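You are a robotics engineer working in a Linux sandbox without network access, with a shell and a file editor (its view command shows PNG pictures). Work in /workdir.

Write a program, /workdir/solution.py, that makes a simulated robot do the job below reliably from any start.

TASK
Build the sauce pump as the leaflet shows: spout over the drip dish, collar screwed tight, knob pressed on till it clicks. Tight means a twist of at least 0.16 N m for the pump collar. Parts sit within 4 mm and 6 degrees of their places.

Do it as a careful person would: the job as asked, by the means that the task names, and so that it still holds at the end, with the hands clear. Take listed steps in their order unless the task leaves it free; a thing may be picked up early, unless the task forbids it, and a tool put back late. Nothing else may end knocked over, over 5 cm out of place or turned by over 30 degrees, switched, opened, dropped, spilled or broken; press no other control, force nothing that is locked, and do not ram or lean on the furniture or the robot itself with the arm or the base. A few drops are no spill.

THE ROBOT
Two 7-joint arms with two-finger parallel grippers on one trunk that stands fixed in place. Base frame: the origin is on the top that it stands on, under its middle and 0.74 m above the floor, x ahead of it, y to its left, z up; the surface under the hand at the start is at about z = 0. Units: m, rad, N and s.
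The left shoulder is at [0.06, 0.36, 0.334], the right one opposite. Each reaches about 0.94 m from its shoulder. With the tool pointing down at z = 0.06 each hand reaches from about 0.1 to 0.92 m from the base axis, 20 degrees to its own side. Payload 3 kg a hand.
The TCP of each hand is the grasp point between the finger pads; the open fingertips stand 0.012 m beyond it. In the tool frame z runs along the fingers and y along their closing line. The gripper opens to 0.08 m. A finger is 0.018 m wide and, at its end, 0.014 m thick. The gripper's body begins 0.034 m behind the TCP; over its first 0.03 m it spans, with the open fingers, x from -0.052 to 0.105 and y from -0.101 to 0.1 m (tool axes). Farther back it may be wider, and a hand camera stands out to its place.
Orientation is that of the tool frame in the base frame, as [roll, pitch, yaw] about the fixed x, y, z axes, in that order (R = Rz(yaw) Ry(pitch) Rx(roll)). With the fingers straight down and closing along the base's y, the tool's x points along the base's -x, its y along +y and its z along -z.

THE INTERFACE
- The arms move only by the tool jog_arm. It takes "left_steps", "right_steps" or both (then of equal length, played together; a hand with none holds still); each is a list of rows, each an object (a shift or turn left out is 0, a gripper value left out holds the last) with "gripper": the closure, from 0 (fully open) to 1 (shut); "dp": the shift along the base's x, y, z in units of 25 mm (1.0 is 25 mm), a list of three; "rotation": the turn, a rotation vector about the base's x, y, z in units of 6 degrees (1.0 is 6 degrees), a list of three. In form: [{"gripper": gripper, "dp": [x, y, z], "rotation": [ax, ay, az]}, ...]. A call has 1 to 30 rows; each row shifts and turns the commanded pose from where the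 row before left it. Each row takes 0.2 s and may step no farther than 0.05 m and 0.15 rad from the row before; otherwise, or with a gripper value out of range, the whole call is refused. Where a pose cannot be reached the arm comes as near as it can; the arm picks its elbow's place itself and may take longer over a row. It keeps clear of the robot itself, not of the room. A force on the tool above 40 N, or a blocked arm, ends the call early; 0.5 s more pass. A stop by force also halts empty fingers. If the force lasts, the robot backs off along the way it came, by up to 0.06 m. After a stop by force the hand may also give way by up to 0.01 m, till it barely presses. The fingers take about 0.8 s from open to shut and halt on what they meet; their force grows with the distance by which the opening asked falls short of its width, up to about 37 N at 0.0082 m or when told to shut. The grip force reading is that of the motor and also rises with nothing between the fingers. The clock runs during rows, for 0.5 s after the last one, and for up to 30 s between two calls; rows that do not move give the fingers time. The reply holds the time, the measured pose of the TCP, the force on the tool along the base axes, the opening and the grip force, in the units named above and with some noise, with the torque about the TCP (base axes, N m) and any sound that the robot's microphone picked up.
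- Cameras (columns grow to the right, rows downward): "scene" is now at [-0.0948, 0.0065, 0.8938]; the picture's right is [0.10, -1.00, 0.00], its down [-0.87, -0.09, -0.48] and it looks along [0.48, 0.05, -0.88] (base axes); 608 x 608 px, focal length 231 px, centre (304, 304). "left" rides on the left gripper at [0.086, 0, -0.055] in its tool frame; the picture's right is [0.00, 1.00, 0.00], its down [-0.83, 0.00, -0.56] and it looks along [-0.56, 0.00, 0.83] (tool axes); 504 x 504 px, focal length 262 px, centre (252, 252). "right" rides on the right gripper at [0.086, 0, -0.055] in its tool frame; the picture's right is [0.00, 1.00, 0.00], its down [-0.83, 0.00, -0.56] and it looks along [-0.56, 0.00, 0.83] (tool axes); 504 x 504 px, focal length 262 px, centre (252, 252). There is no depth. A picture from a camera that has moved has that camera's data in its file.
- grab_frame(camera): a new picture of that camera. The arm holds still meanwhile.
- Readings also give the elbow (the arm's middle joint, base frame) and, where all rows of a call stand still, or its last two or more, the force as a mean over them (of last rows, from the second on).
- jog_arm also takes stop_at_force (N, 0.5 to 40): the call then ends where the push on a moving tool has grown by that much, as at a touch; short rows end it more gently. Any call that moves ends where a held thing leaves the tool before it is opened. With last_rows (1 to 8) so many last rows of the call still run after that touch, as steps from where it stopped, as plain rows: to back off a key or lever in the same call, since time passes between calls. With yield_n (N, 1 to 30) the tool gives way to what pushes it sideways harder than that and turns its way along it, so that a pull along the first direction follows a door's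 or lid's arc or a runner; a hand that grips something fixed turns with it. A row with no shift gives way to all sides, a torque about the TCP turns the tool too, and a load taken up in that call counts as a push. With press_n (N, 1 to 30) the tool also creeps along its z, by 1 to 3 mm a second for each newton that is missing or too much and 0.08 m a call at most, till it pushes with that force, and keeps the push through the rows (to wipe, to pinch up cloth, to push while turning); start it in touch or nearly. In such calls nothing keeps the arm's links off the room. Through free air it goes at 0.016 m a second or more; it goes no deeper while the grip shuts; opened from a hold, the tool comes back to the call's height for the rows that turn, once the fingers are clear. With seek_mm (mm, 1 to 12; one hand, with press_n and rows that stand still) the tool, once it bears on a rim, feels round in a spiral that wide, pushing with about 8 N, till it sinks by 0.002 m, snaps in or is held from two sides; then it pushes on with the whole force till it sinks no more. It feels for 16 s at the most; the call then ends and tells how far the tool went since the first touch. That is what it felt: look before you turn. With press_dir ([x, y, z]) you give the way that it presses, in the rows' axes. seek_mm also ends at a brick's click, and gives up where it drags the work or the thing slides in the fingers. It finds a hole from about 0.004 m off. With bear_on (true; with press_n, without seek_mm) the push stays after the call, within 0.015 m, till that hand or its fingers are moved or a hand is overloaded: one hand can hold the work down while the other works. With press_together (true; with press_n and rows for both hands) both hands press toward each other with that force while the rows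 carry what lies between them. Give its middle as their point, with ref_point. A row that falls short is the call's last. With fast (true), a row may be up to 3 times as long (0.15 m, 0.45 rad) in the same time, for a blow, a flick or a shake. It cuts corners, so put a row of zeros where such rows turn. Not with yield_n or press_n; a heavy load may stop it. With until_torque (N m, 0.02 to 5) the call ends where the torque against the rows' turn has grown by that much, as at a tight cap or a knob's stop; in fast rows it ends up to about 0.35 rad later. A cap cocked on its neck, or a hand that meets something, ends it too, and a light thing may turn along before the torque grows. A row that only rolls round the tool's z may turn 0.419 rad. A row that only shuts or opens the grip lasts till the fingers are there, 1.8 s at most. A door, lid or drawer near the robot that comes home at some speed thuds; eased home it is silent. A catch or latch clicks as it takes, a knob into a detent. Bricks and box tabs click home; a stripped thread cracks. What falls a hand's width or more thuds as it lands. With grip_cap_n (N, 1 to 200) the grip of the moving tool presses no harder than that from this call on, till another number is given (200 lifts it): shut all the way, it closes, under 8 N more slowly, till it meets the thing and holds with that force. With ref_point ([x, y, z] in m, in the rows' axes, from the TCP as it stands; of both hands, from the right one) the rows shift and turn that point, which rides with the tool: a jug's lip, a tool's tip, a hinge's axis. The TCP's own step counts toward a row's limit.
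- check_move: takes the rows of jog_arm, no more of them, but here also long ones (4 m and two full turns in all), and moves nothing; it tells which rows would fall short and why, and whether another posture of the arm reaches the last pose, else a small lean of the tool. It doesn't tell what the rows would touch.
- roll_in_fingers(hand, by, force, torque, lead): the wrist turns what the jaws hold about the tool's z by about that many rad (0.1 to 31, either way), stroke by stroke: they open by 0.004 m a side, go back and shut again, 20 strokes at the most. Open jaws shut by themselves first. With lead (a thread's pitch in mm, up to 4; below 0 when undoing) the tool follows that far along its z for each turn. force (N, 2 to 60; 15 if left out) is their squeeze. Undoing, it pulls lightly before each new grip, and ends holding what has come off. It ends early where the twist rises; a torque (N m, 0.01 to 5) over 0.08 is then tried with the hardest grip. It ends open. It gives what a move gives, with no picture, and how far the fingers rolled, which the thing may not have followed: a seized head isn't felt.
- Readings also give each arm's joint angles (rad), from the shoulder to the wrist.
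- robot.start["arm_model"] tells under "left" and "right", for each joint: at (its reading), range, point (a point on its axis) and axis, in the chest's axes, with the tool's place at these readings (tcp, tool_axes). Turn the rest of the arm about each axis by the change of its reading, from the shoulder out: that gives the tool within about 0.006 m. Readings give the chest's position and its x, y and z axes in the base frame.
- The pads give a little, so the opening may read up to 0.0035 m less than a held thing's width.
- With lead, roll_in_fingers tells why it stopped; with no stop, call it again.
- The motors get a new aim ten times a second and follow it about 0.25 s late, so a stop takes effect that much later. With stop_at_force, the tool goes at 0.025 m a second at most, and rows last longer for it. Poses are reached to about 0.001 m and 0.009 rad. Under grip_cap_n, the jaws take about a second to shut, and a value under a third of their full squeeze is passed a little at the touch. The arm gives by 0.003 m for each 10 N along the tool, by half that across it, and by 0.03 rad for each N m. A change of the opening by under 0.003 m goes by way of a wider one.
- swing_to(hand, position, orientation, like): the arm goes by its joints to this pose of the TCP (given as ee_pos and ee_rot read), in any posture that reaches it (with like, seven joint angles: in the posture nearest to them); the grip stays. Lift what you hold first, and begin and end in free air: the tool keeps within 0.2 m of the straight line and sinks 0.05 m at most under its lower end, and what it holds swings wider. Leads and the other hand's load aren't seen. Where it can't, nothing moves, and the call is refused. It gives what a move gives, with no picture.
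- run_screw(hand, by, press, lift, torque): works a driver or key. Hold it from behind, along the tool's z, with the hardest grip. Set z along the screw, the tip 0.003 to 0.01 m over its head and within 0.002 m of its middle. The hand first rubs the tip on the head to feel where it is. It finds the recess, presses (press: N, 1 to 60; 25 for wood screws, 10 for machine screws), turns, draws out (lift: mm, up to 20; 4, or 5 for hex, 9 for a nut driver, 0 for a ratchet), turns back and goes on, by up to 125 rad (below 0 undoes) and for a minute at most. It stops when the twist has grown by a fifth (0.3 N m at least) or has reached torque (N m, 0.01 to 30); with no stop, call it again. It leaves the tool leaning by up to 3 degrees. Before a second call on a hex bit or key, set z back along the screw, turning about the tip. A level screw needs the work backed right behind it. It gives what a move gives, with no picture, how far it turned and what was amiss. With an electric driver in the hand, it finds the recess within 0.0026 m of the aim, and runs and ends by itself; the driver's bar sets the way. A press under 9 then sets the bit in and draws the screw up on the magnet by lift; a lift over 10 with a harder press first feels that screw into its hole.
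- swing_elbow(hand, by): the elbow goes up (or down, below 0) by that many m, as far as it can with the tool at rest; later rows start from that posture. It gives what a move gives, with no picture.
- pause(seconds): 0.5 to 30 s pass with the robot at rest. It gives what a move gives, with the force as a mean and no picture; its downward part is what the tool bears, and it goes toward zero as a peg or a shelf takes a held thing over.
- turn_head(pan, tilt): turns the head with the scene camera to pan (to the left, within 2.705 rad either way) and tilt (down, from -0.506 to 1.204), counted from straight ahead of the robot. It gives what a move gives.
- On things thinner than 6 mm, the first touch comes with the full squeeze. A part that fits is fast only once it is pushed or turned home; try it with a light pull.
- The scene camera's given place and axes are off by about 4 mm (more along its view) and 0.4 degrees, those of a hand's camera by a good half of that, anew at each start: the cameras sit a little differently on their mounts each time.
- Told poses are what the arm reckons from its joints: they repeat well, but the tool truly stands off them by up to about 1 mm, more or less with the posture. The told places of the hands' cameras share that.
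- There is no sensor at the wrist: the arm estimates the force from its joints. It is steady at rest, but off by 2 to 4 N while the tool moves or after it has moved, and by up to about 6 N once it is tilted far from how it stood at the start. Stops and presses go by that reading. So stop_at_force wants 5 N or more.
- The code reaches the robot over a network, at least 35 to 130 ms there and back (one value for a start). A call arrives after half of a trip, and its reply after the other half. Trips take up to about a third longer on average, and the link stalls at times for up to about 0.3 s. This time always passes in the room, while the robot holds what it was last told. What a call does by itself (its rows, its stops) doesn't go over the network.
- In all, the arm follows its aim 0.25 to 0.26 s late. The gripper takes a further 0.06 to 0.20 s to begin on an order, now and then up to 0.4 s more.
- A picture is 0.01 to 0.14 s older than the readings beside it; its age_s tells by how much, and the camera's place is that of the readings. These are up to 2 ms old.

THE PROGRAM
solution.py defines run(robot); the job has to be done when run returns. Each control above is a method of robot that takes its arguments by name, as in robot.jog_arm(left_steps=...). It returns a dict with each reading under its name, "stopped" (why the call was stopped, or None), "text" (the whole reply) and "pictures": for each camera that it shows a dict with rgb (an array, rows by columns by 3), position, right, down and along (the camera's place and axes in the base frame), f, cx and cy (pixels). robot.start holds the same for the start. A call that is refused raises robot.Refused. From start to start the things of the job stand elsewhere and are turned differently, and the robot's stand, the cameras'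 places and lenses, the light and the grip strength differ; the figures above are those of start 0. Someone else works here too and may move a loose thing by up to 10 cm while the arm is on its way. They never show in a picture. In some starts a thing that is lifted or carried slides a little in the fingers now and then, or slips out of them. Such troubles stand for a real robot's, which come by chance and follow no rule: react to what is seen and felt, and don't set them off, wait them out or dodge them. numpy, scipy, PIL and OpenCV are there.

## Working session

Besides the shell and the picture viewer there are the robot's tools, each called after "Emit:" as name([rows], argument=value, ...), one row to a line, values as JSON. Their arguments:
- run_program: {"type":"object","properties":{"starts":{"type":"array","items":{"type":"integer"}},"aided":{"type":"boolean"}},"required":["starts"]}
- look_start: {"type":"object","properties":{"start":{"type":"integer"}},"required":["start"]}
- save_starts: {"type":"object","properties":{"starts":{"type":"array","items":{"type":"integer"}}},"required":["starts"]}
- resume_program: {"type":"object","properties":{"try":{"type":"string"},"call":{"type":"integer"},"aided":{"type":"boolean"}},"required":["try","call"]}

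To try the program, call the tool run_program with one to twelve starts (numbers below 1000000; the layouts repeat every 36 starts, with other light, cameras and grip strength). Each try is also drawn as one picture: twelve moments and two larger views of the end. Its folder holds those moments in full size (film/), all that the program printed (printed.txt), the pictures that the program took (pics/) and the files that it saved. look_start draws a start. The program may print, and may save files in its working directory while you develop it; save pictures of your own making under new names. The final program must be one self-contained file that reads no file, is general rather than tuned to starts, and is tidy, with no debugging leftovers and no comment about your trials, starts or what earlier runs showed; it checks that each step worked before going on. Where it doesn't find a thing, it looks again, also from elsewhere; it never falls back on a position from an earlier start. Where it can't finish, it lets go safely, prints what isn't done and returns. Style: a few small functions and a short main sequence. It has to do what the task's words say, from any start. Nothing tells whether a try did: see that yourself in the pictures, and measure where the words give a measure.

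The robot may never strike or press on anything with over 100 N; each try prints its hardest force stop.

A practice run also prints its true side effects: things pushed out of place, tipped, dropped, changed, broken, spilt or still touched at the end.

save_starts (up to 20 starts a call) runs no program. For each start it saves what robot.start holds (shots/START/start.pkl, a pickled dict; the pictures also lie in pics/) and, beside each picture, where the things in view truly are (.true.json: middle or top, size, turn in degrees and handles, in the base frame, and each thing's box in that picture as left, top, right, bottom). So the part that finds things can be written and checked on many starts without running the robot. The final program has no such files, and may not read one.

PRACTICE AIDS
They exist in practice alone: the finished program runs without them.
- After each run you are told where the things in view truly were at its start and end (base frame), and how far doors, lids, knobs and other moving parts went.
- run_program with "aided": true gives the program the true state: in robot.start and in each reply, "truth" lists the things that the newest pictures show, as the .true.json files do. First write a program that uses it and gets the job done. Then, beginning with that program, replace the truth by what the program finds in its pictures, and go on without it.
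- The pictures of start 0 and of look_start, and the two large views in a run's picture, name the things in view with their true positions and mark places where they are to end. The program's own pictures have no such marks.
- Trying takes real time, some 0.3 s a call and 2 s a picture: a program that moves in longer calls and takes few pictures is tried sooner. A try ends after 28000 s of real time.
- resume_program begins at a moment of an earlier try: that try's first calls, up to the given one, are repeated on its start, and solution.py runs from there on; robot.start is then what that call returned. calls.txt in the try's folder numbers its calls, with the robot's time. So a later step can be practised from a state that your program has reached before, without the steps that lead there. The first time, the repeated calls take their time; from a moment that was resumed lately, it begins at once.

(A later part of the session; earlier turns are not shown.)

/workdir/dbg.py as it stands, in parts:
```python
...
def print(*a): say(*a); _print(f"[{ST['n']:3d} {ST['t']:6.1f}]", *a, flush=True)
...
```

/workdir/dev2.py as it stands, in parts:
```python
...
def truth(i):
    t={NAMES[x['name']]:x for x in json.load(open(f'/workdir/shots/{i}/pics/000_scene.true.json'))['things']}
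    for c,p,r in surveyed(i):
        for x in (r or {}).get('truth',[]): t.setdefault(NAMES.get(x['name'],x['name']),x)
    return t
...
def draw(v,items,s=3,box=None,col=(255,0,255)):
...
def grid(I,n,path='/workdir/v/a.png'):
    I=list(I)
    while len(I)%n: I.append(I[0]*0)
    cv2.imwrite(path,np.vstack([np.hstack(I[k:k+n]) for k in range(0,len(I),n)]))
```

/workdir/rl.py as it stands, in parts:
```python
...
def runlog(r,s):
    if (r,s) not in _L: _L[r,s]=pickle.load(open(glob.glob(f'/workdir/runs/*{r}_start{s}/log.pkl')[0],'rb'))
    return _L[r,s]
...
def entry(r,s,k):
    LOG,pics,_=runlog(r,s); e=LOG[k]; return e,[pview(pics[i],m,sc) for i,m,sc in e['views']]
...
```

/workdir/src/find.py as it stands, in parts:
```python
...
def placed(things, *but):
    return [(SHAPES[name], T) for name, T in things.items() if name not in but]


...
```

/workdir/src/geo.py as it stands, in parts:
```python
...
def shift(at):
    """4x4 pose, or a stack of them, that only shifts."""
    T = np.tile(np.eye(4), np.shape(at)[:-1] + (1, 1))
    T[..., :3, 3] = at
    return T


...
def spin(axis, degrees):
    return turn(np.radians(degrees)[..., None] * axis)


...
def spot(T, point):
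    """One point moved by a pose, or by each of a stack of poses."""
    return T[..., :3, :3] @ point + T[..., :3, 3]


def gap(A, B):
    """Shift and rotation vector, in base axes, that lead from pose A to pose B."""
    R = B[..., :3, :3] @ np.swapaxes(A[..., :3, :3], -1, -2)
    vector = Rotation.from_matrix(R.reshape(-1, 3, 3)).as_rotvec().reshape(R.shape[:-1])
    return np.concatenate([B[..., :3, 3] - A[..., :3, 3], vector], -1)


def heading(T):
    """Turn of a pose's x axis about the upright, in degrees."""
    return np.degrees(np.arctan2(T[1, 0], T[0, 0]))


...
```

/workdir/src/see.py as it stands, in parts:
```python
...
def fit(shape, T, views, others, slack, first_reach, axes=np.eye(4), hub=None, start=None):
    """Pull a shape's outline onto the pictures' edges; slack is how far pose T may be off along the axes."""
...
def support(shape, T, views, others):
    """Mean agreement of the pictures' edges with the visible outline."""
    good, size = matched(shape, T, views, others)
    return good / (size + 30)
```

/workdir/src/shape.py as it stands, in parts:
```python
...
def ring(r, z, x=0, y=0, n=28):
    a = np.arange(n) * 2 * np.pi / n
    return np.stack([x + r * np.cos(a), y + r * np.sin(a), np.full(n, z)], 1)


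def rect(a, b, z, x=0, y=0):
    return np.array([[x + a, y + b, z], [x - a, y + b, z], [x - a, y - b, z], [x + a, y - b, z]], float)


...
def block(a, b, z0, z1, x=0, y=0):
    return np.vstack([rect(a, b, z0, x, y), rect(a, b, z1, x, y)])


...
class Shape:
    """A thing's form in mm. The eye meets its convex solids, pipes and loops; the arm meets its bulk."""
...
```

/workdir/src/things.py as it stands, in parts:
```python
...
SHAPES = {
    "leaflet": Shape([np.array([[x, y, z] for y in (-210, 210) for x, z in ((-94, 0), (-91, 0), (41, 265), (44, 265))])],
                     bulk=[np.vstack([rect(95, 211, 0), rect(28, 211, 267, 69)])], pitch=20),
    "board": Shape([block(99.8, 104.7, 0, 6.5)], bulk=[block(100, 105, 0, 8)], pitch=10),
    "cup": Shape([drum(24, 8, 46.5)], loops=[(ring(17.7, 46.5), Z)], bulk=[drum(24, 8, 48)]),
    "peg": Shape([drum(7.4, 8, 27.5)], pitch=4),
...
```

```bash
cd /workdir && ./lg 023 40 0 80 | cut -c1-200 | head -90
```

```text
[1 1.8] L jog 6 [0. 0. 139.2] -> [466.5 131.8 401.] w80.0 F [0.1 0.9 0.1] 
[1 1.8] ===== install jar
[2 4.0] L swing_to -> [433. 359.6 643.3] w80.0 F [-0.6 -1.4 0.1] 
[3 5.3] R swing_to -> [432.4 -360.1 644.1] w80.0 F [0.8 1.3 -1.6] 
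[4 9.0] L swing_to -> [385.3 309.3 284.8] w80.0 F [-0.4 -1.2 -1.7] 
[6 10.6] L swing_to -> [456. 195.3 417.8] w80.0 F [0.5 1. -1.1] 
[7 12.2] L swing_to -> [342.8 -6.9 271.8] w80.0 F [0.9 -0.2 -0.4] 
[9 14.9] L swing_to -> [296.4 179. 269.6] w80.0 F [-1. -1.2 0.7] 
[11 17.5] L swing_to -> [342. 371.1 266.] w80.0 F [2.6 -0.7 1.3] 
[13 20.0] L swing_to -> [433. 358.9 643.7] w80.0 F [-1. 0. -0.4] 
[14 22.9] R swing_to -> [385.7 -309.9 285.2] w80.0 F [-0.4 1.9 -0.3] 
[16 24.3] R swing_to -> [413. -207.5 334.2] w80.0 F [-1.2 0.8 -0.7] 
[17 25.9] R swing_to -> [342.1 6.6 271.9] w80.0 F [0.3 0. -0.3] 
[19 28.6] R swing_to -> [296.4 -180.1 269.9] w80.0 F [-0.8 0.3 -0.1] 
[21 31.2] R swing_to -> [342. -372.5 265.] w80.0 F [0.2 0.9 0.6] 
[23 33.7] R swing_to -> [432.6 -359. 643.9] w80.0 F [1.4 0.8 -1.3] 
[23 33.7] search leaflet 2 [0.592 0.078 0.] 
[23 33.7] search board 6 [0.331 -0.169 0.] 
[23 33.7] search second board 6 [0.331 0.289 0.] 
[23 33.7] search press 6 [0.429 -0.490 0.] | err [-2.2 -0.1 0.] tilt 0.0/0 yaw 180/-90.0
[23 33.7] search stand 6 [0.351 0.060 0.] | err [-0. 0.4 0.] tilt 0.0/0 yaw 180/-90.0
[23 33.7] search jar 5 [0.29 0.360 0.008] | err [-0. -0.8 -0.3] tilt 0.2/0 yaw 107/-163.0
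[23 33.7] search body 3 [0.412 0.315 0.024] | err [0.5 -1. -0.] tilt 83.0/83 yaw -170/-81.0
[23 33.7] search cup 4 [0.331 0.239 0.] 
[23 33.7] search knob 6 [0.282 -0.083 0.008] | err [-1.1 0.5 0.2] tilt 4.1/0 yaw 120/66.0
[23 33.7] search collar 2 [0.212 -0.194 0.004] | err [-0.5 0.9 -0.1] tilt 10.6/11 yaw -3/6.0
[23 33.7] search plunger 6 [0.383 -0.332 0.] | err [-1.3 0.5 -0.2] tilt 0.0/0 yaw -2/-95.0
[23 33.7] search spring 6 [0.206 -0.252 0.000] | err [-0.9 1.3 -0.3] tilt 1.1/0 yaw 36/-50.0
[23 33.7] search ball 1 [0.450 0.039 -0.000] | err [-0.1 -0.2 -0.1] tilt 0.0/0 yaw 1/169.0
[23 33.7] search peg 1 [0.282 -0.168 0.] 
[23 33.7] choose jar 0.003 0.4s ('right', 'axis', array([-0.15, 0.48, -0.86]), 'open', 76, 'final', 0.95)
[24 59.0] R jog 1  0.050 -> [432.5 -359. 643.6] w76.0 F [-0.3 1.7 -0.1] 
[25 61.4] R swing_to -> [550.6 -29.4 486.9] w76.0 F [0.8 1.6 0.5] 
[26 63.8] R swing_to -> [359. 287.9 298.6] w76.0 F [0.5 0.8 0.4] 
[27 65.2] R swing_to -> [300.7 325.4 174.9] w76.0 F [-0.2 1.7 0.2] 
[28 65.2] #0 sight jar moved [-1. 3.2 -1.2] [-0.1 0.5 0.1] sup 0.71 rat 0.59 | err [-1. 2.4 -1.5] tilt 0.5/0 yaw 107/-163.0
[29 66.8] R jog 1 [-2. 10.7 -14.8] {saf 15} -> [298.2 335.6 160.7] w76.0 F [-1.4 0.8 1.3] 
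[30 69.6] R jog 3 [-8.4 26.4 -47.5] {saf 10} -> [289.6 361.9 112.9] w76.0 F [0.9 1.7 1.7] 
[31 71.3] R jog 1  1.0 -> [289.6 361.8 112.9] w57.6 F [0.3 1.3 0.9] 
[32 71.3] #1 s_load jar moved [-0.6 2.4 5.1] [-1. -0.7 0.5] sup 0.82 | err [-2. 4.3 3.2] tilt 1.0/0 yaw 108/-163.0
[33 74.5] R jog 4 [0. 0. 60.] {saf 25} -> [289.9 362.6 173.4] w57.6 F [0.3 0.6 -1.9] 
[34 74.5] #2 s_load jar moved [-0.5 -0.1 -0.1] [-0.1 0. 0.7] sup 0.78 | err [-2.1 4. 3.4] tilt 1.1/0 yaw 109/-163.0
[35 77.4] R swing_to -> [328.4 125.4 241.1] w57.6 F [0.9 0.9 -1.] 
[36 79.4] R swing_to -> [316.3 61.9 226.] w57.6 F [-0.5 0.1 -0.8] 
[37 79.4] #3 s_load jar moved [0.2 -0.2 -0.] [0. 0.1 0.2] sup 0.78 | err [-4.9 -1.1 3.6] tilt 0.3/1 yaw -180/-91.0
[37 79.4] #4 s_built stand moved [0. 0.1 -0.1] sup 0.72 | err [0.1 -0.1 -0.1] tilt 0.0/0 yaw 179/-90.0
[38 81.8] R jog 2 [38.8 -1.3 0.] {saf 15} -> [355.9 60.3 226.1] w57.6 F [0. 0.2 -1.4] 
[39 85.4] R jog 15 [-0.4 0.1 -21.1] {saf 6} -> [355.6 60.4 206.] w57.6 F [-0.6 0.4 0.6] 
[40 85.4] #5 s_load jar moved [0.1 -0.1 -0.] [0. -0. 0.1] sup 0.75 | err [-4.9 -1. 4.5] tilt 0.1/1 yaw 180/-92.0
[40 85.4] #6 s_built stand moved [0. 0.5 -0.2] sup 0.73 | err [0.1 0.4 -0.2] tilt 0.0/0 yaw 179/-90.0
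[41 86.4] R jog 1 [0. 0.1 0.] {saf 15} -> [355.6 60.9 206.2] w57.6 F [-0.7 0.6 1.] 
[42 88.0] R jog 30 [-0.1 0.1 -91.2] {saf 6} -> [355.2 61.7 199.3] w57.6 F [0.4 -0.3 -0.9] STOP5 force 
[43 88.0] #7 s_load jar moved [6.3 -0.1 8.7] [-0.2 -8.4 0.3] sup 0.83 | err [-6.1 -0.6 11.] tilt 8.5/8 yaw -180/-91.0
[43 88.0] #8 s_built stand moved [-0. -0. 0.] sup 0.76 | err [0.1 -0.1 0.] tilt 0.0/0 yaw 179/-90.0
[44 89.2] R jog 2 [-1.1 -0.4 3.5] {saf 15} -> [354.8 60.3 203.4] w57.6 F [0. 0. 1.5] 
[45 90.2] R jog 30 [-1. 0.6 -96.9] {saf 6} -> [354.4 60.3 202.8] w57.6 F [-1.1 0.7 -1.2] STOP2 force 
[46 90.2] #9 s_load jar moved [1.3 -0.1 -0.1] [-0.2 -1.8 -0.] sup 0.80 | err [-5.2 -0.5 11.8] tilt 2.0/1 yaw 179/-93.0
[46 90.2] #10 s_built stand moved [0. 0.4 -0.2] sup 0.66 | err [0.1 0.2 -0.2] tilt 0.0/0 yaw 180/-90.0
[47 91.2] R jog 1 [-0.3 -0.7 3.] {saf 15} -> [354.5 58.9 206.8] w57.6 F [1.1 0.3 -1.2] 
[48 92.3] R jog 30 [-0.1 0.7 -100.5] {saf 6} -> [354.1 59.1 205.2] w57.6 F [0.8 -0.1 -1.5] STOP2 force 
[49 92.3] #11 s_load jar moved [0.5 -0. -0.] [-0.1 -0.8 -0.] sup 0.76 | err [-5.5 -0.6 11.1] tilt 0.6/0 yaw 180/-92.0
[49 92.3] #12 s_built stand moved [-0. -0. -0.] sup 0.70 | err [0.1 -0.2 -0.] tilt 0.0/0 yaw 180/-90.0
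[50 93.3] R jog 1 [0.8 2.3 3.] {saf 15} -> [355.6 62. 207.8] w57.6 F [0.5 -0.7 -2.1] 
[51 94.6] R jog 30 [-0.6 -0.6 -101.3] {saf 6} -> [355.6 62.5 203.8] w57.6 F [-1.1 -0.2 0.3] STOP3 force 
[52 94.6] #13 s_load jar moved [0.5 -0. -0.] [-0.1 -0.8 -0.] sup 0.81 | err [-5.2 -0.6 11.] tilt 0.7/0 yaw 180/-92.0
[52 94.6] #14 s_built stand moved [0. 0.2 -0.1] sup 0.70 | err [0.1 0. -0.1] tilt 0.0/0 yaw 179/-90.0
[53 95.6] R jog 1 [-2.8 -2. 3.] {saf 15} -> [352.3 59.6 207.7] w57.6 F [-1. 0.5 -1.7] 
[54 101.4] R jog 30 [0.3 0.6 -101.4] {saf 6} -> [351. 59.8 123.2] w57.6 F [-2.7 -0.4 -2.2] STOP26 force 
[55 101.4] #15 s_load jar moved [-0.4 0. 0.] [0.1 0.6 0.1] sup 0.93 | err [-5.7 -0.7 11.1] tilt 0.7/1 yaw 180/-92.0
[55 101.4] #16 s_built stand moved [-0.5 0.3 1.2] sup 0.74 | err [-0.4 -0.1 1.1] tilt 0.0/0 yaw -180/-90.0
[56 102.5] R jog 1 [4.3 -0.1 3.] {saf 15} -> [352.2 59.2 125.7] w57.6 F [-8.1 -1.4 -2.8] 
[57 103.6] R jog 13 [2.9 0.5 -18.1] {saf 6} -> [352.2 59.5 125.2] w57.6 F [-0.3 1.2 -1.5] STOP3 force 
[58 103.6] #17 s_load jar moved [-2.1 0.1 0.] [0.1 2.8 0.] sup 0.86 | err [-4.9 -0.9 12.4] tilt 2.8/3 yaw -180/-91.0
[58 103.6] #18 s_built stand moved [-0.5 0.4 1.] sup 0.65 | err [-0.4 -0. 1.] tilt 0.1/0 yaw -180/-90.0
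[59 104.6] R jog 1 [1.3 3. 3.3] {saf 15} -> [351.5 60.9 128.4] w57.6 F [-3. -4.6 -2.2] 
[60 106.4] R jog 14 [2. 1.7 -20.7] {saf 6} -> [351.6 61.3 122.4] w57.6 F [-2.2 -2.7 -2.5] STOP6 force 
[61 106.4] #19 s_load jar moved [-0.4 0. 0.] [-0. 0.4 0.] sup 0.74 | err [-4.6 -0.3 11.2] tilt 0.6/1 yaw -179/-90.0
[61 106.4] #20 s_built stand moved [-0. 0.5 0.9] sup 0.73 | err [0.1 0.1 0.9] tilt 0.1/0 yaw -180/-90.0
[62 107.4] R jog 1 [1.3 -2.5 3.] {saf 15} -> [352.6 60.7 124.3] w57.6 F [-7.7 0.4 -2.7] 
[63 108.8] R jog 12 [1. -1.6 -16.7] {saf 6} -> [352.5 60.6 124.] w57.6 F [0.3 0. -1.7] STOP4 force 
[64 108.8] #21 s_load jar moved [-0.7 0.1 0.1] [0.2 0.8 0.2] sup 0.79 | err [-5.4 -0.8 11.8] tilt 1.2/1 yaw -180/-91.0
[64 108.8] #22 s_built stand moved [-0.3 0.5 0.7] sup 0.71 | err [-0.1 0.1 0.7] tilt 0.1/0 yaw -180/-90.0
[65 109.9] R jog 1 [4.7 1.1 3.1] {saf 15} -> [353. 61. 125.7] w57.6 F [-7.2 -1.9 -0.5] 
[66 111.2] R jog 13 [3.7 0.7 -18.4] {saf 6} -> [353. 61.2 123.9] w57.6 F [-0.5 0. -0.4] STOP4 force 
[67 111.2] #23 s_load jar moved [-1.3 -0.1 0.2] [-0.3 1.6 -0.2] sup 0.64 | err [-4.3 -0.8 12.2] tilt 2.0/3 yaw -179/-91.0
[67 111.2] #24 s_built stand moved [-0.4 0.4 0.7] sup 0.66 | err [-0.3 0.1 0.7] tilt 0.1/0 yaw 180/-90.0
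[68 112.2] R jog 1 [-0.4 0.4 3.2] {saf 15} -> [352.1 60.6 127.1] w57.6 F [-1.5 -1.7 -0.5] 
[69 114.2] R jog 14 [0.4 0.9 -19.8] {saf 6} -> [352.3 60.8 120.1] w57.6 F [-0.1 -2.1 0.5] STOP7 force 
[70 114.2] #25 s_load jar moved [-0.3 0. 0.] [0.1 0.5 0.1] sup 0.63 | err [-5.3 -0.5 12.] tilt 0.7/1 yaw -179/-91.0
[70 114.2] #26 s_built stand moved [-0.3 0.5 0.6] sup 0.73 | err [-0.2 0. 0.6] tilt 0.1/0 yaw -180/-90.0
```

```bash
cd /workdir && cat > t9.py <<'E'
exec(open('rl.py').read().split("if __name__")[0])
I=[]
for k in (0,3):
    e,V=entry('023',40,k); v=V[-1]; t=v.truth['jar']; sh=SHAPES['jar']
    P=e['P']; T=shift(np.array(t['centre'])-spot(P,sh.middle))@P
    I+=[draw(v,[],1.3),draw(v,[(sh,T)],1.3)]
grid(I,2)
E
rm -f v/a.png; python3 t9.py
```

```text
(no output)
```

View /workdir/v/a.png

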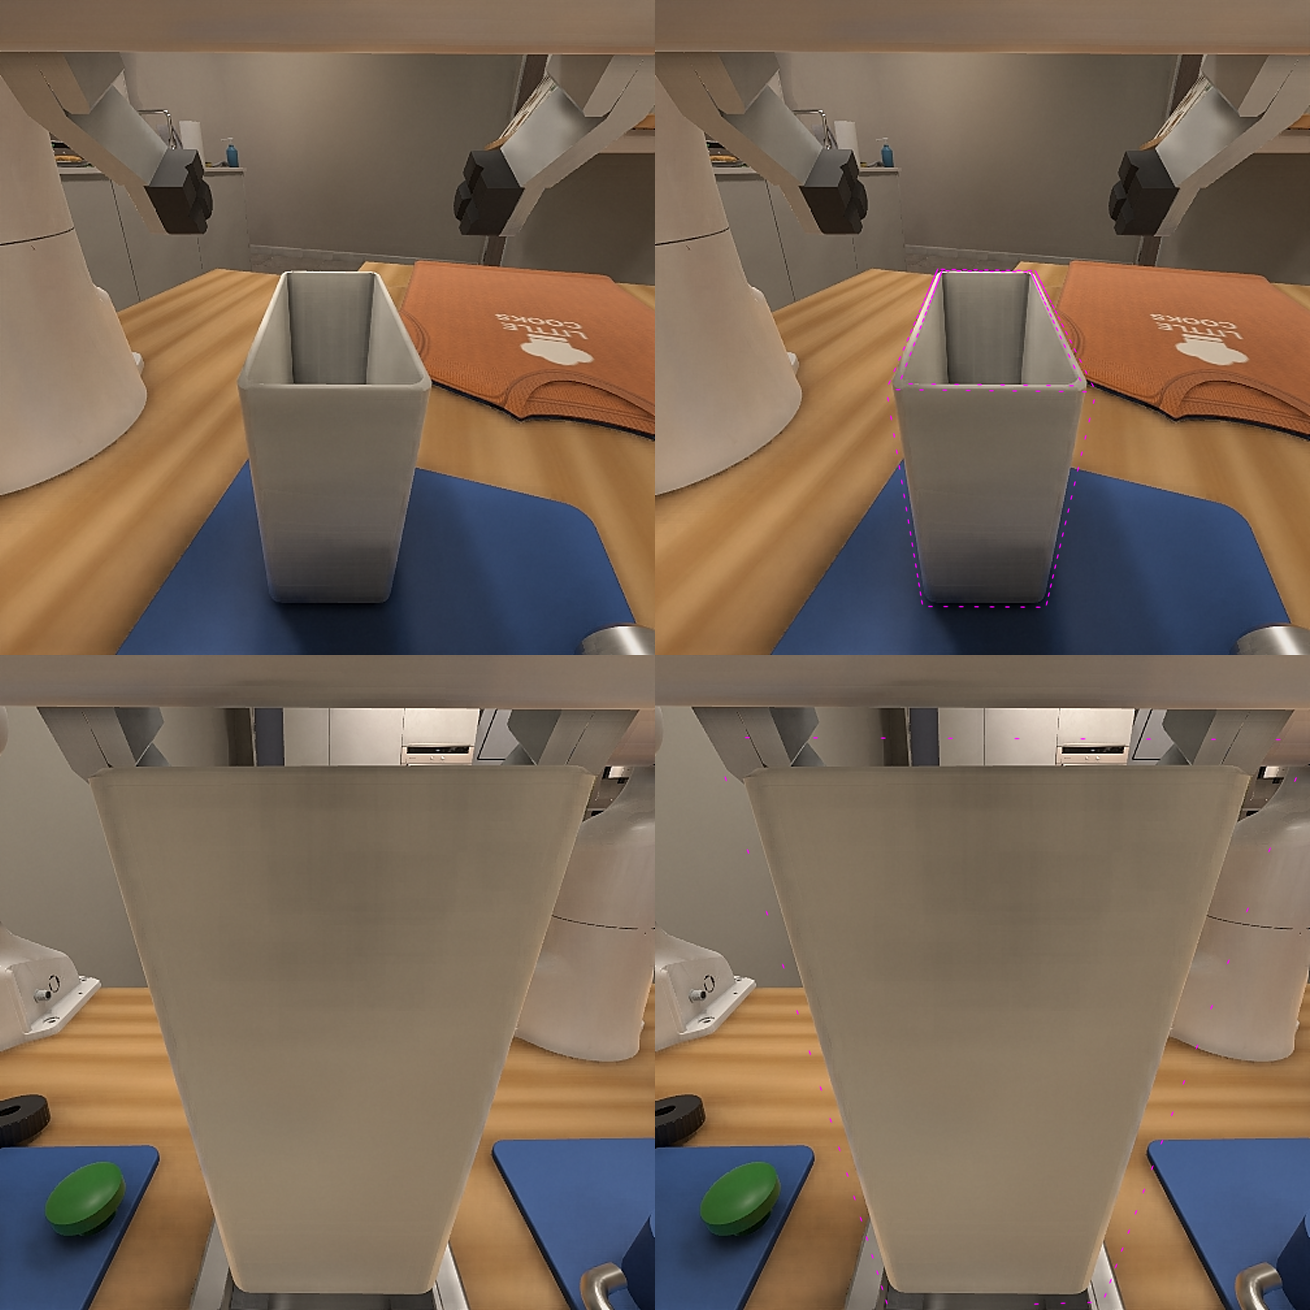

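```bash
cd /workdir && sleep 45; cat e1a.txt e1b.txt; cat > t10.py <<'E'
exec(open('rl.py').read().split("if __name__")[0])
def rounded(a,b,z,r): return np.vstack([ring(r,z,x,y,8) for x,y,_ in rect(a-r,b-r,0)])
def jar(p):
    a0,b0,a1,b1,r,h,c,ai,bi,ct=p
    return Shape([np.vstack([rounded(a0-c,b0-c,0,r),rounded(a0,b0,c+1e-3,r),rounded(a1,b1,h,r)])],loops=[(rect(ai,bi,h),Z)],bulk=[block(60,29,0,115)],pitch=4)
data=[]
for r,s in (('023',40),('023',50),('023',66),('023',2),('022',3),('021',7),('022',2)):
    try: LOG,pics,_=runlog(r,s)
    except Exception as x: print(r,s,x); continue
    n=0
    for k,e in enumerate(LOG):
        if e['name']=='jar' and e['kind']!='sight_built':
            e,V=entry(r,s,k); v=V[-1]; t=v.truth.get('jar')
            if not t or t['tilt']>1: continue
            if e['kind']=='sight_load':
                n+=1
                if n>3: continue
            T=shift(t['centre'])@spin(Z,heading(e['P']))@shift([0,0,-.0575])
            data.append((f'{r}:{s}:{k}',e['kind'],v,T,placed(e['things'],'jar')))
print(len(data))
def cost(p,verbose=False):
    sh=jar(p); tot=0
    for tag,kind,v,T,o in data:
        P=fit(sh,T,[v],o,(.0005,.0005,.0004,.005,.005,.01),6)
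        g=gap(T@shift(sh.middle),P@shift(sh.middle)); sup=support(sh,P,[v],o)
        tot+=-sup+.03*min(3,norm(g[:3])*1000)
        if verbose: print(tag,kind,(g[:3]*1000).round(1),np.degrees(g[3:]).round(1),round(sup,2))
    return tot/len(data)
p=np.array([56.9,26.4,59.8,28.9,3,114.8,1,57,26,0.]); best=cost(p,True); print(best)
for st in (1,.5,.25):
  for rep in range(2):
    for i in range(9):
        for d in (st,-st):
            q=p.copy(); q[i]+=d
            if q[4]<.3 or q[6]<0: continue
            c=cost(q)
            if c<best: best,p=c,q; break
    print(st,p,best,flush=True)
cost(p,True)
E
time python3 t10.py
```

```text
0 33 leaflet .77/.43 3 | board .64/.58 1 | second board .58/.37 2 | stand .56/.38 0 | body .55/.45 2
1 33 board .67/.52 2 | press .72/.40 1 | stand .71/.53 2 | body .49/.41 1
2 34 board .68/.59 1 | second board .59/.31 2 | press .63/.32 2 | stand .72/.49 0 | body .53/.44 1
3 40 leaflet .65/.00 4 | board .52/.48 4 | stand .56/.39 0 | body .48/.35 1 | cup .83/.46 0
4 35 board .66/.45 2 | stand .69/.49 1 | ball .10/.00 3
5 35 leaflet .89/.43 1 | board .67/.42 2 | stand .67/.45 2 | body .70/.59 1 | cup:NONE | spring .43/.36 1
6 37 board .71/.56 1 | press .71/.35 1 | stand .75/.51 1 | body .58/.48 1
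7 33 leaflet .92/.45 2 | board .82/.47 1 | press .73/.52 2 | stand .76/.51 1 | body .68/.56 1
8 36 board .61/.44 1 | stand .62/.41 1 | body .53/.42 1
9 36 leaflet .77/.47 2 | board .69/.46 1 | second board .46/.36 2 | stand .64/.43 2 | body .57/.47 1
10 38 board .75/.50 1 | stand .70/.47 1 | body .72/.57 1 | spring .45/.25 3 | peg .56/.44 0
11 40 board .62/.42 1 | second board .41/.00 5 | press .71/.36 1 | body .47/.39 2
12 36 leaflet .83/.50 2 | board .64/.48 1 | press .54/.32 2 | stand .60/.39 1 | body .49/.36 2 | spring .58/.35 1
13 33 leaflet .81/.47 1 | board .67/.42 0 | stand .75/.49 1 | body .50/.41 1 | cup .85/.46 0 | spring .51/.23 4
14 37 leaflet .75/.45 2 | board .69/.45 2 | press .61/.32 2 | stand .69/.43 1 | body .58/.48 2
15 39 leaflet .69/.00 8!! | board .60/.54 1 | press .64/.34 1 | body .57/.48 1
16 35 board .69/.47 1 | press .61/.36 1 | stand .64/.46 1 | body .52/.40 1
17 32 leaflet .75/.45 1 | board .75/.44 2 | second board .44/.31 3 | stand .70/.46 0 | body .52/.42 1 | spring .51/.40 1
18 30 board .73/.44 1 | press .76/.37 1 | stand .74/.52 0 | body .67/.55 1 | cup:NONE
19 36 leaflet .72/.57 2 | board .63/.47 1 | press .62/.35 2 | stand .71/.47 1 | body .55/.48 1 | ball .24/.19 0
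20 38 leaflet .86/.50 1 | board .64/.43 2 | stand .61/.42 1 | body .72/.59 2 | cup:NONE | spring .41/.63 743!! | ball .25/.16 1
21 42 board .50/.39 2 | second board .39/.00 2 | stand .49/.00 1 | body .52/.43 0
22 39 leaflet .84/.46 1 | board .75/.43 2 | press .64/.39 1 | stand .74/.52 1 | jar .47/.00 1 | body .68/.60 2 | cup:NONE | spring .46/.39 975!!
23 30 leaflet .79/.49 4 | board .71/.42 2 | press .73/.44 3 | stand .68/.48 1 | body .48/.38 1 | spring .54/.17 2
24 37 leaflet .76/.49 1 | board .69/.46 1 | stand .68/.47 1 | body .69/.57 1 | peg .53/.00 0
25 32 board .76/.41 1 | press .71/.37 0 | stand .67/.44 1 | body .70/.58 1 | cup:NONE
26 42 board .66/.42 2 | stand .67/.41 1 | body .75/.62 1 | spring .39/.25 2 | peg .51/.00 0
27 32 board .64/.48 1 | press .68/.34 2 | stand .67/.49 1 | body .59/.49 2
28 35 leaflet .93/.61 4 | board .71/.43 1 | stand .72/.49 1 | body .51/.43 2 | ball .25/.00 5
29 43 leaflet .81/.42 2 | board .72/.53 1 | press .58/.32 3 | stand .64/.40 0 | spring .41/.30 2
30 31 leaflet .69/.00 5 | board .65/.58 3 | press .72/.36 4 | stand .60/.39 1 | body .52/.46 3
31 35 leaflet .81/.47 2 | board .70/.51 1 | press .58/.32 3 | stand .76/.52 1 | body .54/.43 1
32 38 board .62/.42 3 | stand .63/.43 1 | body .65/.55 2 | spring .33/.00 7!! | peg .53/.00 0
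33 42 board .67/.50 0 | press .59/.00 4 | stand .72/.55 0 | body .50/.42 1 | spring .22/.00 2 | peg .53/.00 0
34 34 leaflet .80/.00 4 | board .73/.43 1 | press .73/.37 4 | stand .68/.47 2 | body .48/.41 1 | knob:NONE
35 34 leaflet .86/.52 2 | board .82/.46 0 | stand .71/.50 0 | body .38/.00 42!!
33
023:40:0 sight [-0.6  1.8 -1.3] [-0.   0.1  0. ] 0.85
023:40:1 sight_load [-1.   2.3 -1.8] [-1.2 -0.1 -0.5] 0.71
023:40:2 sight_load [-0.9  2.1 -1.5] [-1.2 -0.1 -0.9] 0.67
023:40:3 sight_load [-1.9  0.2 -0.2] [-0.1  0.4 -1.3] 0.4
023:40:40 sight [-1.   1.  -1.5] [-0.1  0.1  0.1] 0.75
023:40:50 confirm [-0.8  0.4 -1.1] [-0.1 -0.   0.2] 0.64
023:50:0 sight [-0.7 -1.5 -1.1] [-0.2  0.  -0.3] 0.8
023:50:1 sight_load [ 0.  -0.1 -0. ] [-0.4 -0.5 -0.1] 0.46
023:50:2 sight_load [-0.1  0.2  0. ] [-0.4 -0.4  0.2] 0.39
023:50:3 sight_load [ 0.1  0.2 -0. ] [-0.1 -0.1  0.1] 0.4
023:50:18 confirm [-1.6 -0.9 -0.9] [-0.4  0.4 -0.4] 0.74
023:66:3 sight_load [ 2.6  3.2 -0.1] [ 1.  -0.1 -0.1] 0.69
023:66:5 sight_load [2.5 2.1 0.3] [ 0.7  0.2 -0.6] 0.76
023:66:8 confirm [ 1.7  0.8 -0.6] [-0.1  0.2 -1.4] 0.76
023:2:0 sight [-0.1  0.1  0.1] [-0.   0.2 -0. ] 0.86
023:2:1 sight_load [ 0.3  0.5 -0.5] [-0.3  0.5  0. ] 0.78
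023:2:2 sight_load [-0.2  0.8 -0. ] [-0.4  0.5  0.2] 0.75
023:2:3 sight_load [ 0.2  0.9 -0.3] [-0.2 -0.2  0. ] 0.65
023:2:8 confirm [0.2 0.5 0.6] [-0.2 -0.1 -0. ] 0.69
022:3:0 sight [ 0.4 -1.7 -1. ] [-0.   0.1  0.2] 0.75
022:3:1 sight_load [ 0.9 -1.5 -1.6] [-1.1  0.3  0.1] 0.83
022:3:2 sight_load [ 1.1 -1.4 -1.3] [-1.   0.3 -0.3] 0.8
022:3:3 sight_load [ 1.5 -0.2 -1. ] [-0.1  0.5 -0.3] 0.81
022:3:8 confirm [ 0.1 -0.1 -0.6] [ 0.   0.6 -0.2] 0.71
021:7:0 sight [ 0.3 -0.2  0.2] [0.  0.1 0. ] 0.87
021:7:1 sight_load [ 0.4 -0.1 -0.7] [-0.   0.6  0. ] 0.84
021:7:2 sight_load [ 0.2  0.1 -0.1] [-0.1  0.6  0. ] 0.84
021:7:3 sight_load [ 0.2  0.4 -0.4] [-0.1  0.   0. ] 0.73
022:2:0 sight [0.  0.3 0.1] [-0.1  0.1  0. ] 0.87
022:2:1 sight_load [ 0.1  0.3 -0.4] [-0.3  0.5 -0.1] 0.79
022:2:2 sight_load [-0.1  0.6 -0.2] [-0.3  0.5 -0.1] 0.77
022:2:3 sight_load [-0.3  1.  -0.3] [-0.3 -0.1 -0.1] 0.67
022:2:8 confirm [0.3 0.9 0.3] [-0.3  0.1  0. ] 0.71
-0.6791885011099947
1 [ 56.9  26.4  58.8  28.9   3.  113.8   0.   56.   26.    0. ] -0.7061566209723129
1 [ 56.9  26.4  58.8  28.9   3.  113.8   0.   56.   26.    0. ] -0.7061566209723129
0.5 [ 56.9  26.4  58.8  28.4   3.5 113.8   0.5  56.5  26.    0. ] -0.7187383899144228
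0.5 [ 56.4  26.4  58.8  28.4   4.  114.3   1.   56.   26.    0. ] -0.7347728226606187
0.25 [ 56.4  26.4  58.8  28.4   4.  114.3   1.   56.   26.    0. ] -0.7347728226606187
0.25 [ 56.4  26.4  58.8  28.4   4.  114.3   1.   56.   26.    0. ] -0.7347728226606187
023:40:0 sight [-0.1  0.3 -0. ] [ 0.2  0.2 -0. ] 0.89
023:40:1 sight_load [-0.5  0.8 -1.1] [-0.2  0.1 -0.6] 0.93
023:40:2 sight_load [-0.2  0.6 -0.8] [-0.2  0.1 -1.2] 0.92
023:40:3 sight_load [-0.9 -0.2  0.6] [-0.   0.8 -1.5] 0.67
023:40:40 sight [-0.1  0.4 -0.3] [0.  0.3 0. ] 0.83
023:40:50 confirm [-0.1  0.4 -0.1] [-0.1  0.2  0. ] 0.7
023:50:0 sight [ 1.7 -0.9 -0.1] [-0.3  0.2 -0.6] 0.81
023:50:1 sight_load [-0.  -1.1  0. ] [-0.1 -0.3 -0.9] 0.81
023:50:2 sight_load [-0.4 -1.   0. ] [-0.1 -0.2 -0.7] 0.74
023:50:3 sight_load [-0.2 -0.9  0. ] [-0.2  0.5 -0.7] 0.79
023:50:18 confirm [ 0.6 -0.9 -0.4] [-0.3  0.5 -0.3] 0.8
023:66:3 sight_load [2.6 3.3 0.2] [ 1.1 -0.4  0.5] 0.6
023:66:5 sight_load [3.1 2.4 0.7] [ 0.9  0.3 -0.6] 0.66
023:66:8 confirm [-0.2  0.5 -0.1] [-0.4 -0.1 -0.7] 0.78
023:2:0 sight [-0.3  0.   2. ] [ 0.1 -0.3 -0. ] 0.87
023:2:1 sight_load [-0.6  0.2  0.8] [-0.3  0.4 -0. ] 0.81
023:2:2 sight_load [-1.1  0.5  1.2] [-0.3  0.3  0.1] 0.78
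023:2:3 sight_load [-0.8  0.8  1. ] [-0.2 -0.4 -0. ] 0.69
023:2:8 confirm [-0.7  0.5  1.2] [-0.2 -0.1 -0.1] 0.68
022:3:0 sight [ 0.1 -3.7  0.4] [ 0.2 -0.   0.2] 0.78
022:3:1 sight_load [ 0.5 -3.1 -0.5] [-0.3  0.1  0.1] 0.84
022:3:2 sight_load [ 0.5 -2.3 -0.7] [-0.9  0.1 -0.6] 0.67
022:3:3 sight_load [ 3.1 -0.7  0.1] [ 0.1  1.4 -0.3] 0.82
022:3:8 confirm [ 1.7 -0.6  0.4] [ 0.1  0.8 -0.3] 0.7
021:7:0 sight [-0.1 -0.2  2. ] [ 0.  -0.4  0. ] 0.89
021:7:1 sight_load [-0.6 -0.1  0.5] [-0.   0.4  0. ] 0.86
021:7:2 sight_load [-0.7  0.2  1.2] [-0.1  0.4  0.1] 0.85
021:7:3 sight_load [-0.8  0.3  1. ] [-0.1 -0.1 -0.2] 0.74
022:2:0 sight [-0.3  0.3  1.9] [ 0.  -0.3  0. ] 0.87
022:2:1 sight_load [-0.9  0.   0.9] [-0.2  0.3 -0.2] 0.81
022:2:2 sight_load [-1.1  0.4  1.1] [-0.3  0.3 -0.2] 0.8
022:2:3 sight_load [-1.3  0.9  1. ] [-0.3 -0.3 -0.2] 0.7
022:2:8 confirm [-0.5  0.9  1.3] [-0.2 -0.   0.1] 0.75
real	0m58.517s
user	0m58.248s
sys	0m0.211s
```

```bash
cd /workdir && cat > t11.py <<'E'
exec(open('rl.py').read().split("if __name__")[0])
I=[]
for r,s,ks in (('023',2,(0,3)),('022',3,(0,3)),('023',50,(0,3))):
  for k in ks:
    e,V=entry(r,s,k); v=V[-1]; t=v.truth['jar']; sh=SHAPES['jar']; print(s,t,v.f,v.arm.hand,gap(np.eye(4),v.arm.mount))
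    P=e['P']; T=shift(t['centre'])@spin(Z,heading(e['P']))@shift([0,0,-.0575])
    I+=[draw(v,[(sh,T)],1.)]
grid(I[::2]+I[1::2],3)
E
rm -f v/a.png; python3 t11.py
```

```text
2 {'name': 'sauce jar', 'centre': [0.44, 0.37, 0.066], 'size': [0.058, 0.12, 0.115], 'yaw': -75.0, 'tilt': 0, 'foot_top_z': [0.008, 0.123]} 261.6 left [ 0.0009 -0.0003  0.004   0.0015  0.0005  0.0026]
2 {'name': 'sauce jar', 'centre': [0.397, 0.071, 0.183], 'size': [0.058, 0.12, 0.115], 'yaw': -83.0, 'tilt': 1, 'foot_top_z': [0.124, 0.241]} 261.6 left [ 0.0009 -0.0003  0.004   0.0015  0.0005  0.0026]
3 {'name': 'sauce jar', 'centre': [0.234, 0.213, 0.066], 'size': [0.058, 0.12, 0.115], 'yaw': 167.0, 'tilt': 0, 'foot_top_z': [0.008, 0.123]} 261.6 right [-0.0035 -0.0022 -0.0008 -0.     -0.0018 -0.0003]
3 {'name': 'sauce jar', 'centre': [0.235, 0.007, 0.183], 'size': [0.058, 0.12, 0.115], 'yaw': -106.0, 'tilt': 1, 'foot_top_z': [0.124, 0.242]} 261.6 right [-0.0035 -0.0022 -0.0008 -0.     -0.0018 -0.0003]
50 {'name': 'sauce jar', 'centre': [0.245, 0.418, 0.066], 'size': [0.058, 0.12, 0.115], 'yaw': -79.0, 'tilt': 0, 'foot_top_z': [0.008, 0.123]} 261.6 left [ 0.0009  0.0017  0.0052 -0.0009  0.0003  0.004 ]
50 {'name': 'sauce jar', 'centre': [0.306, 0.156, 0.185], 'size': [0.058, 0.12, 0.115], 'yaw': -85.0, 'tilt': 1, 'foot_top_z': [0.126, 0.243]} 261.6 left [ 0.0009  0.0017  0.0052 -0.0009  0.0003  0.004 ]
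```

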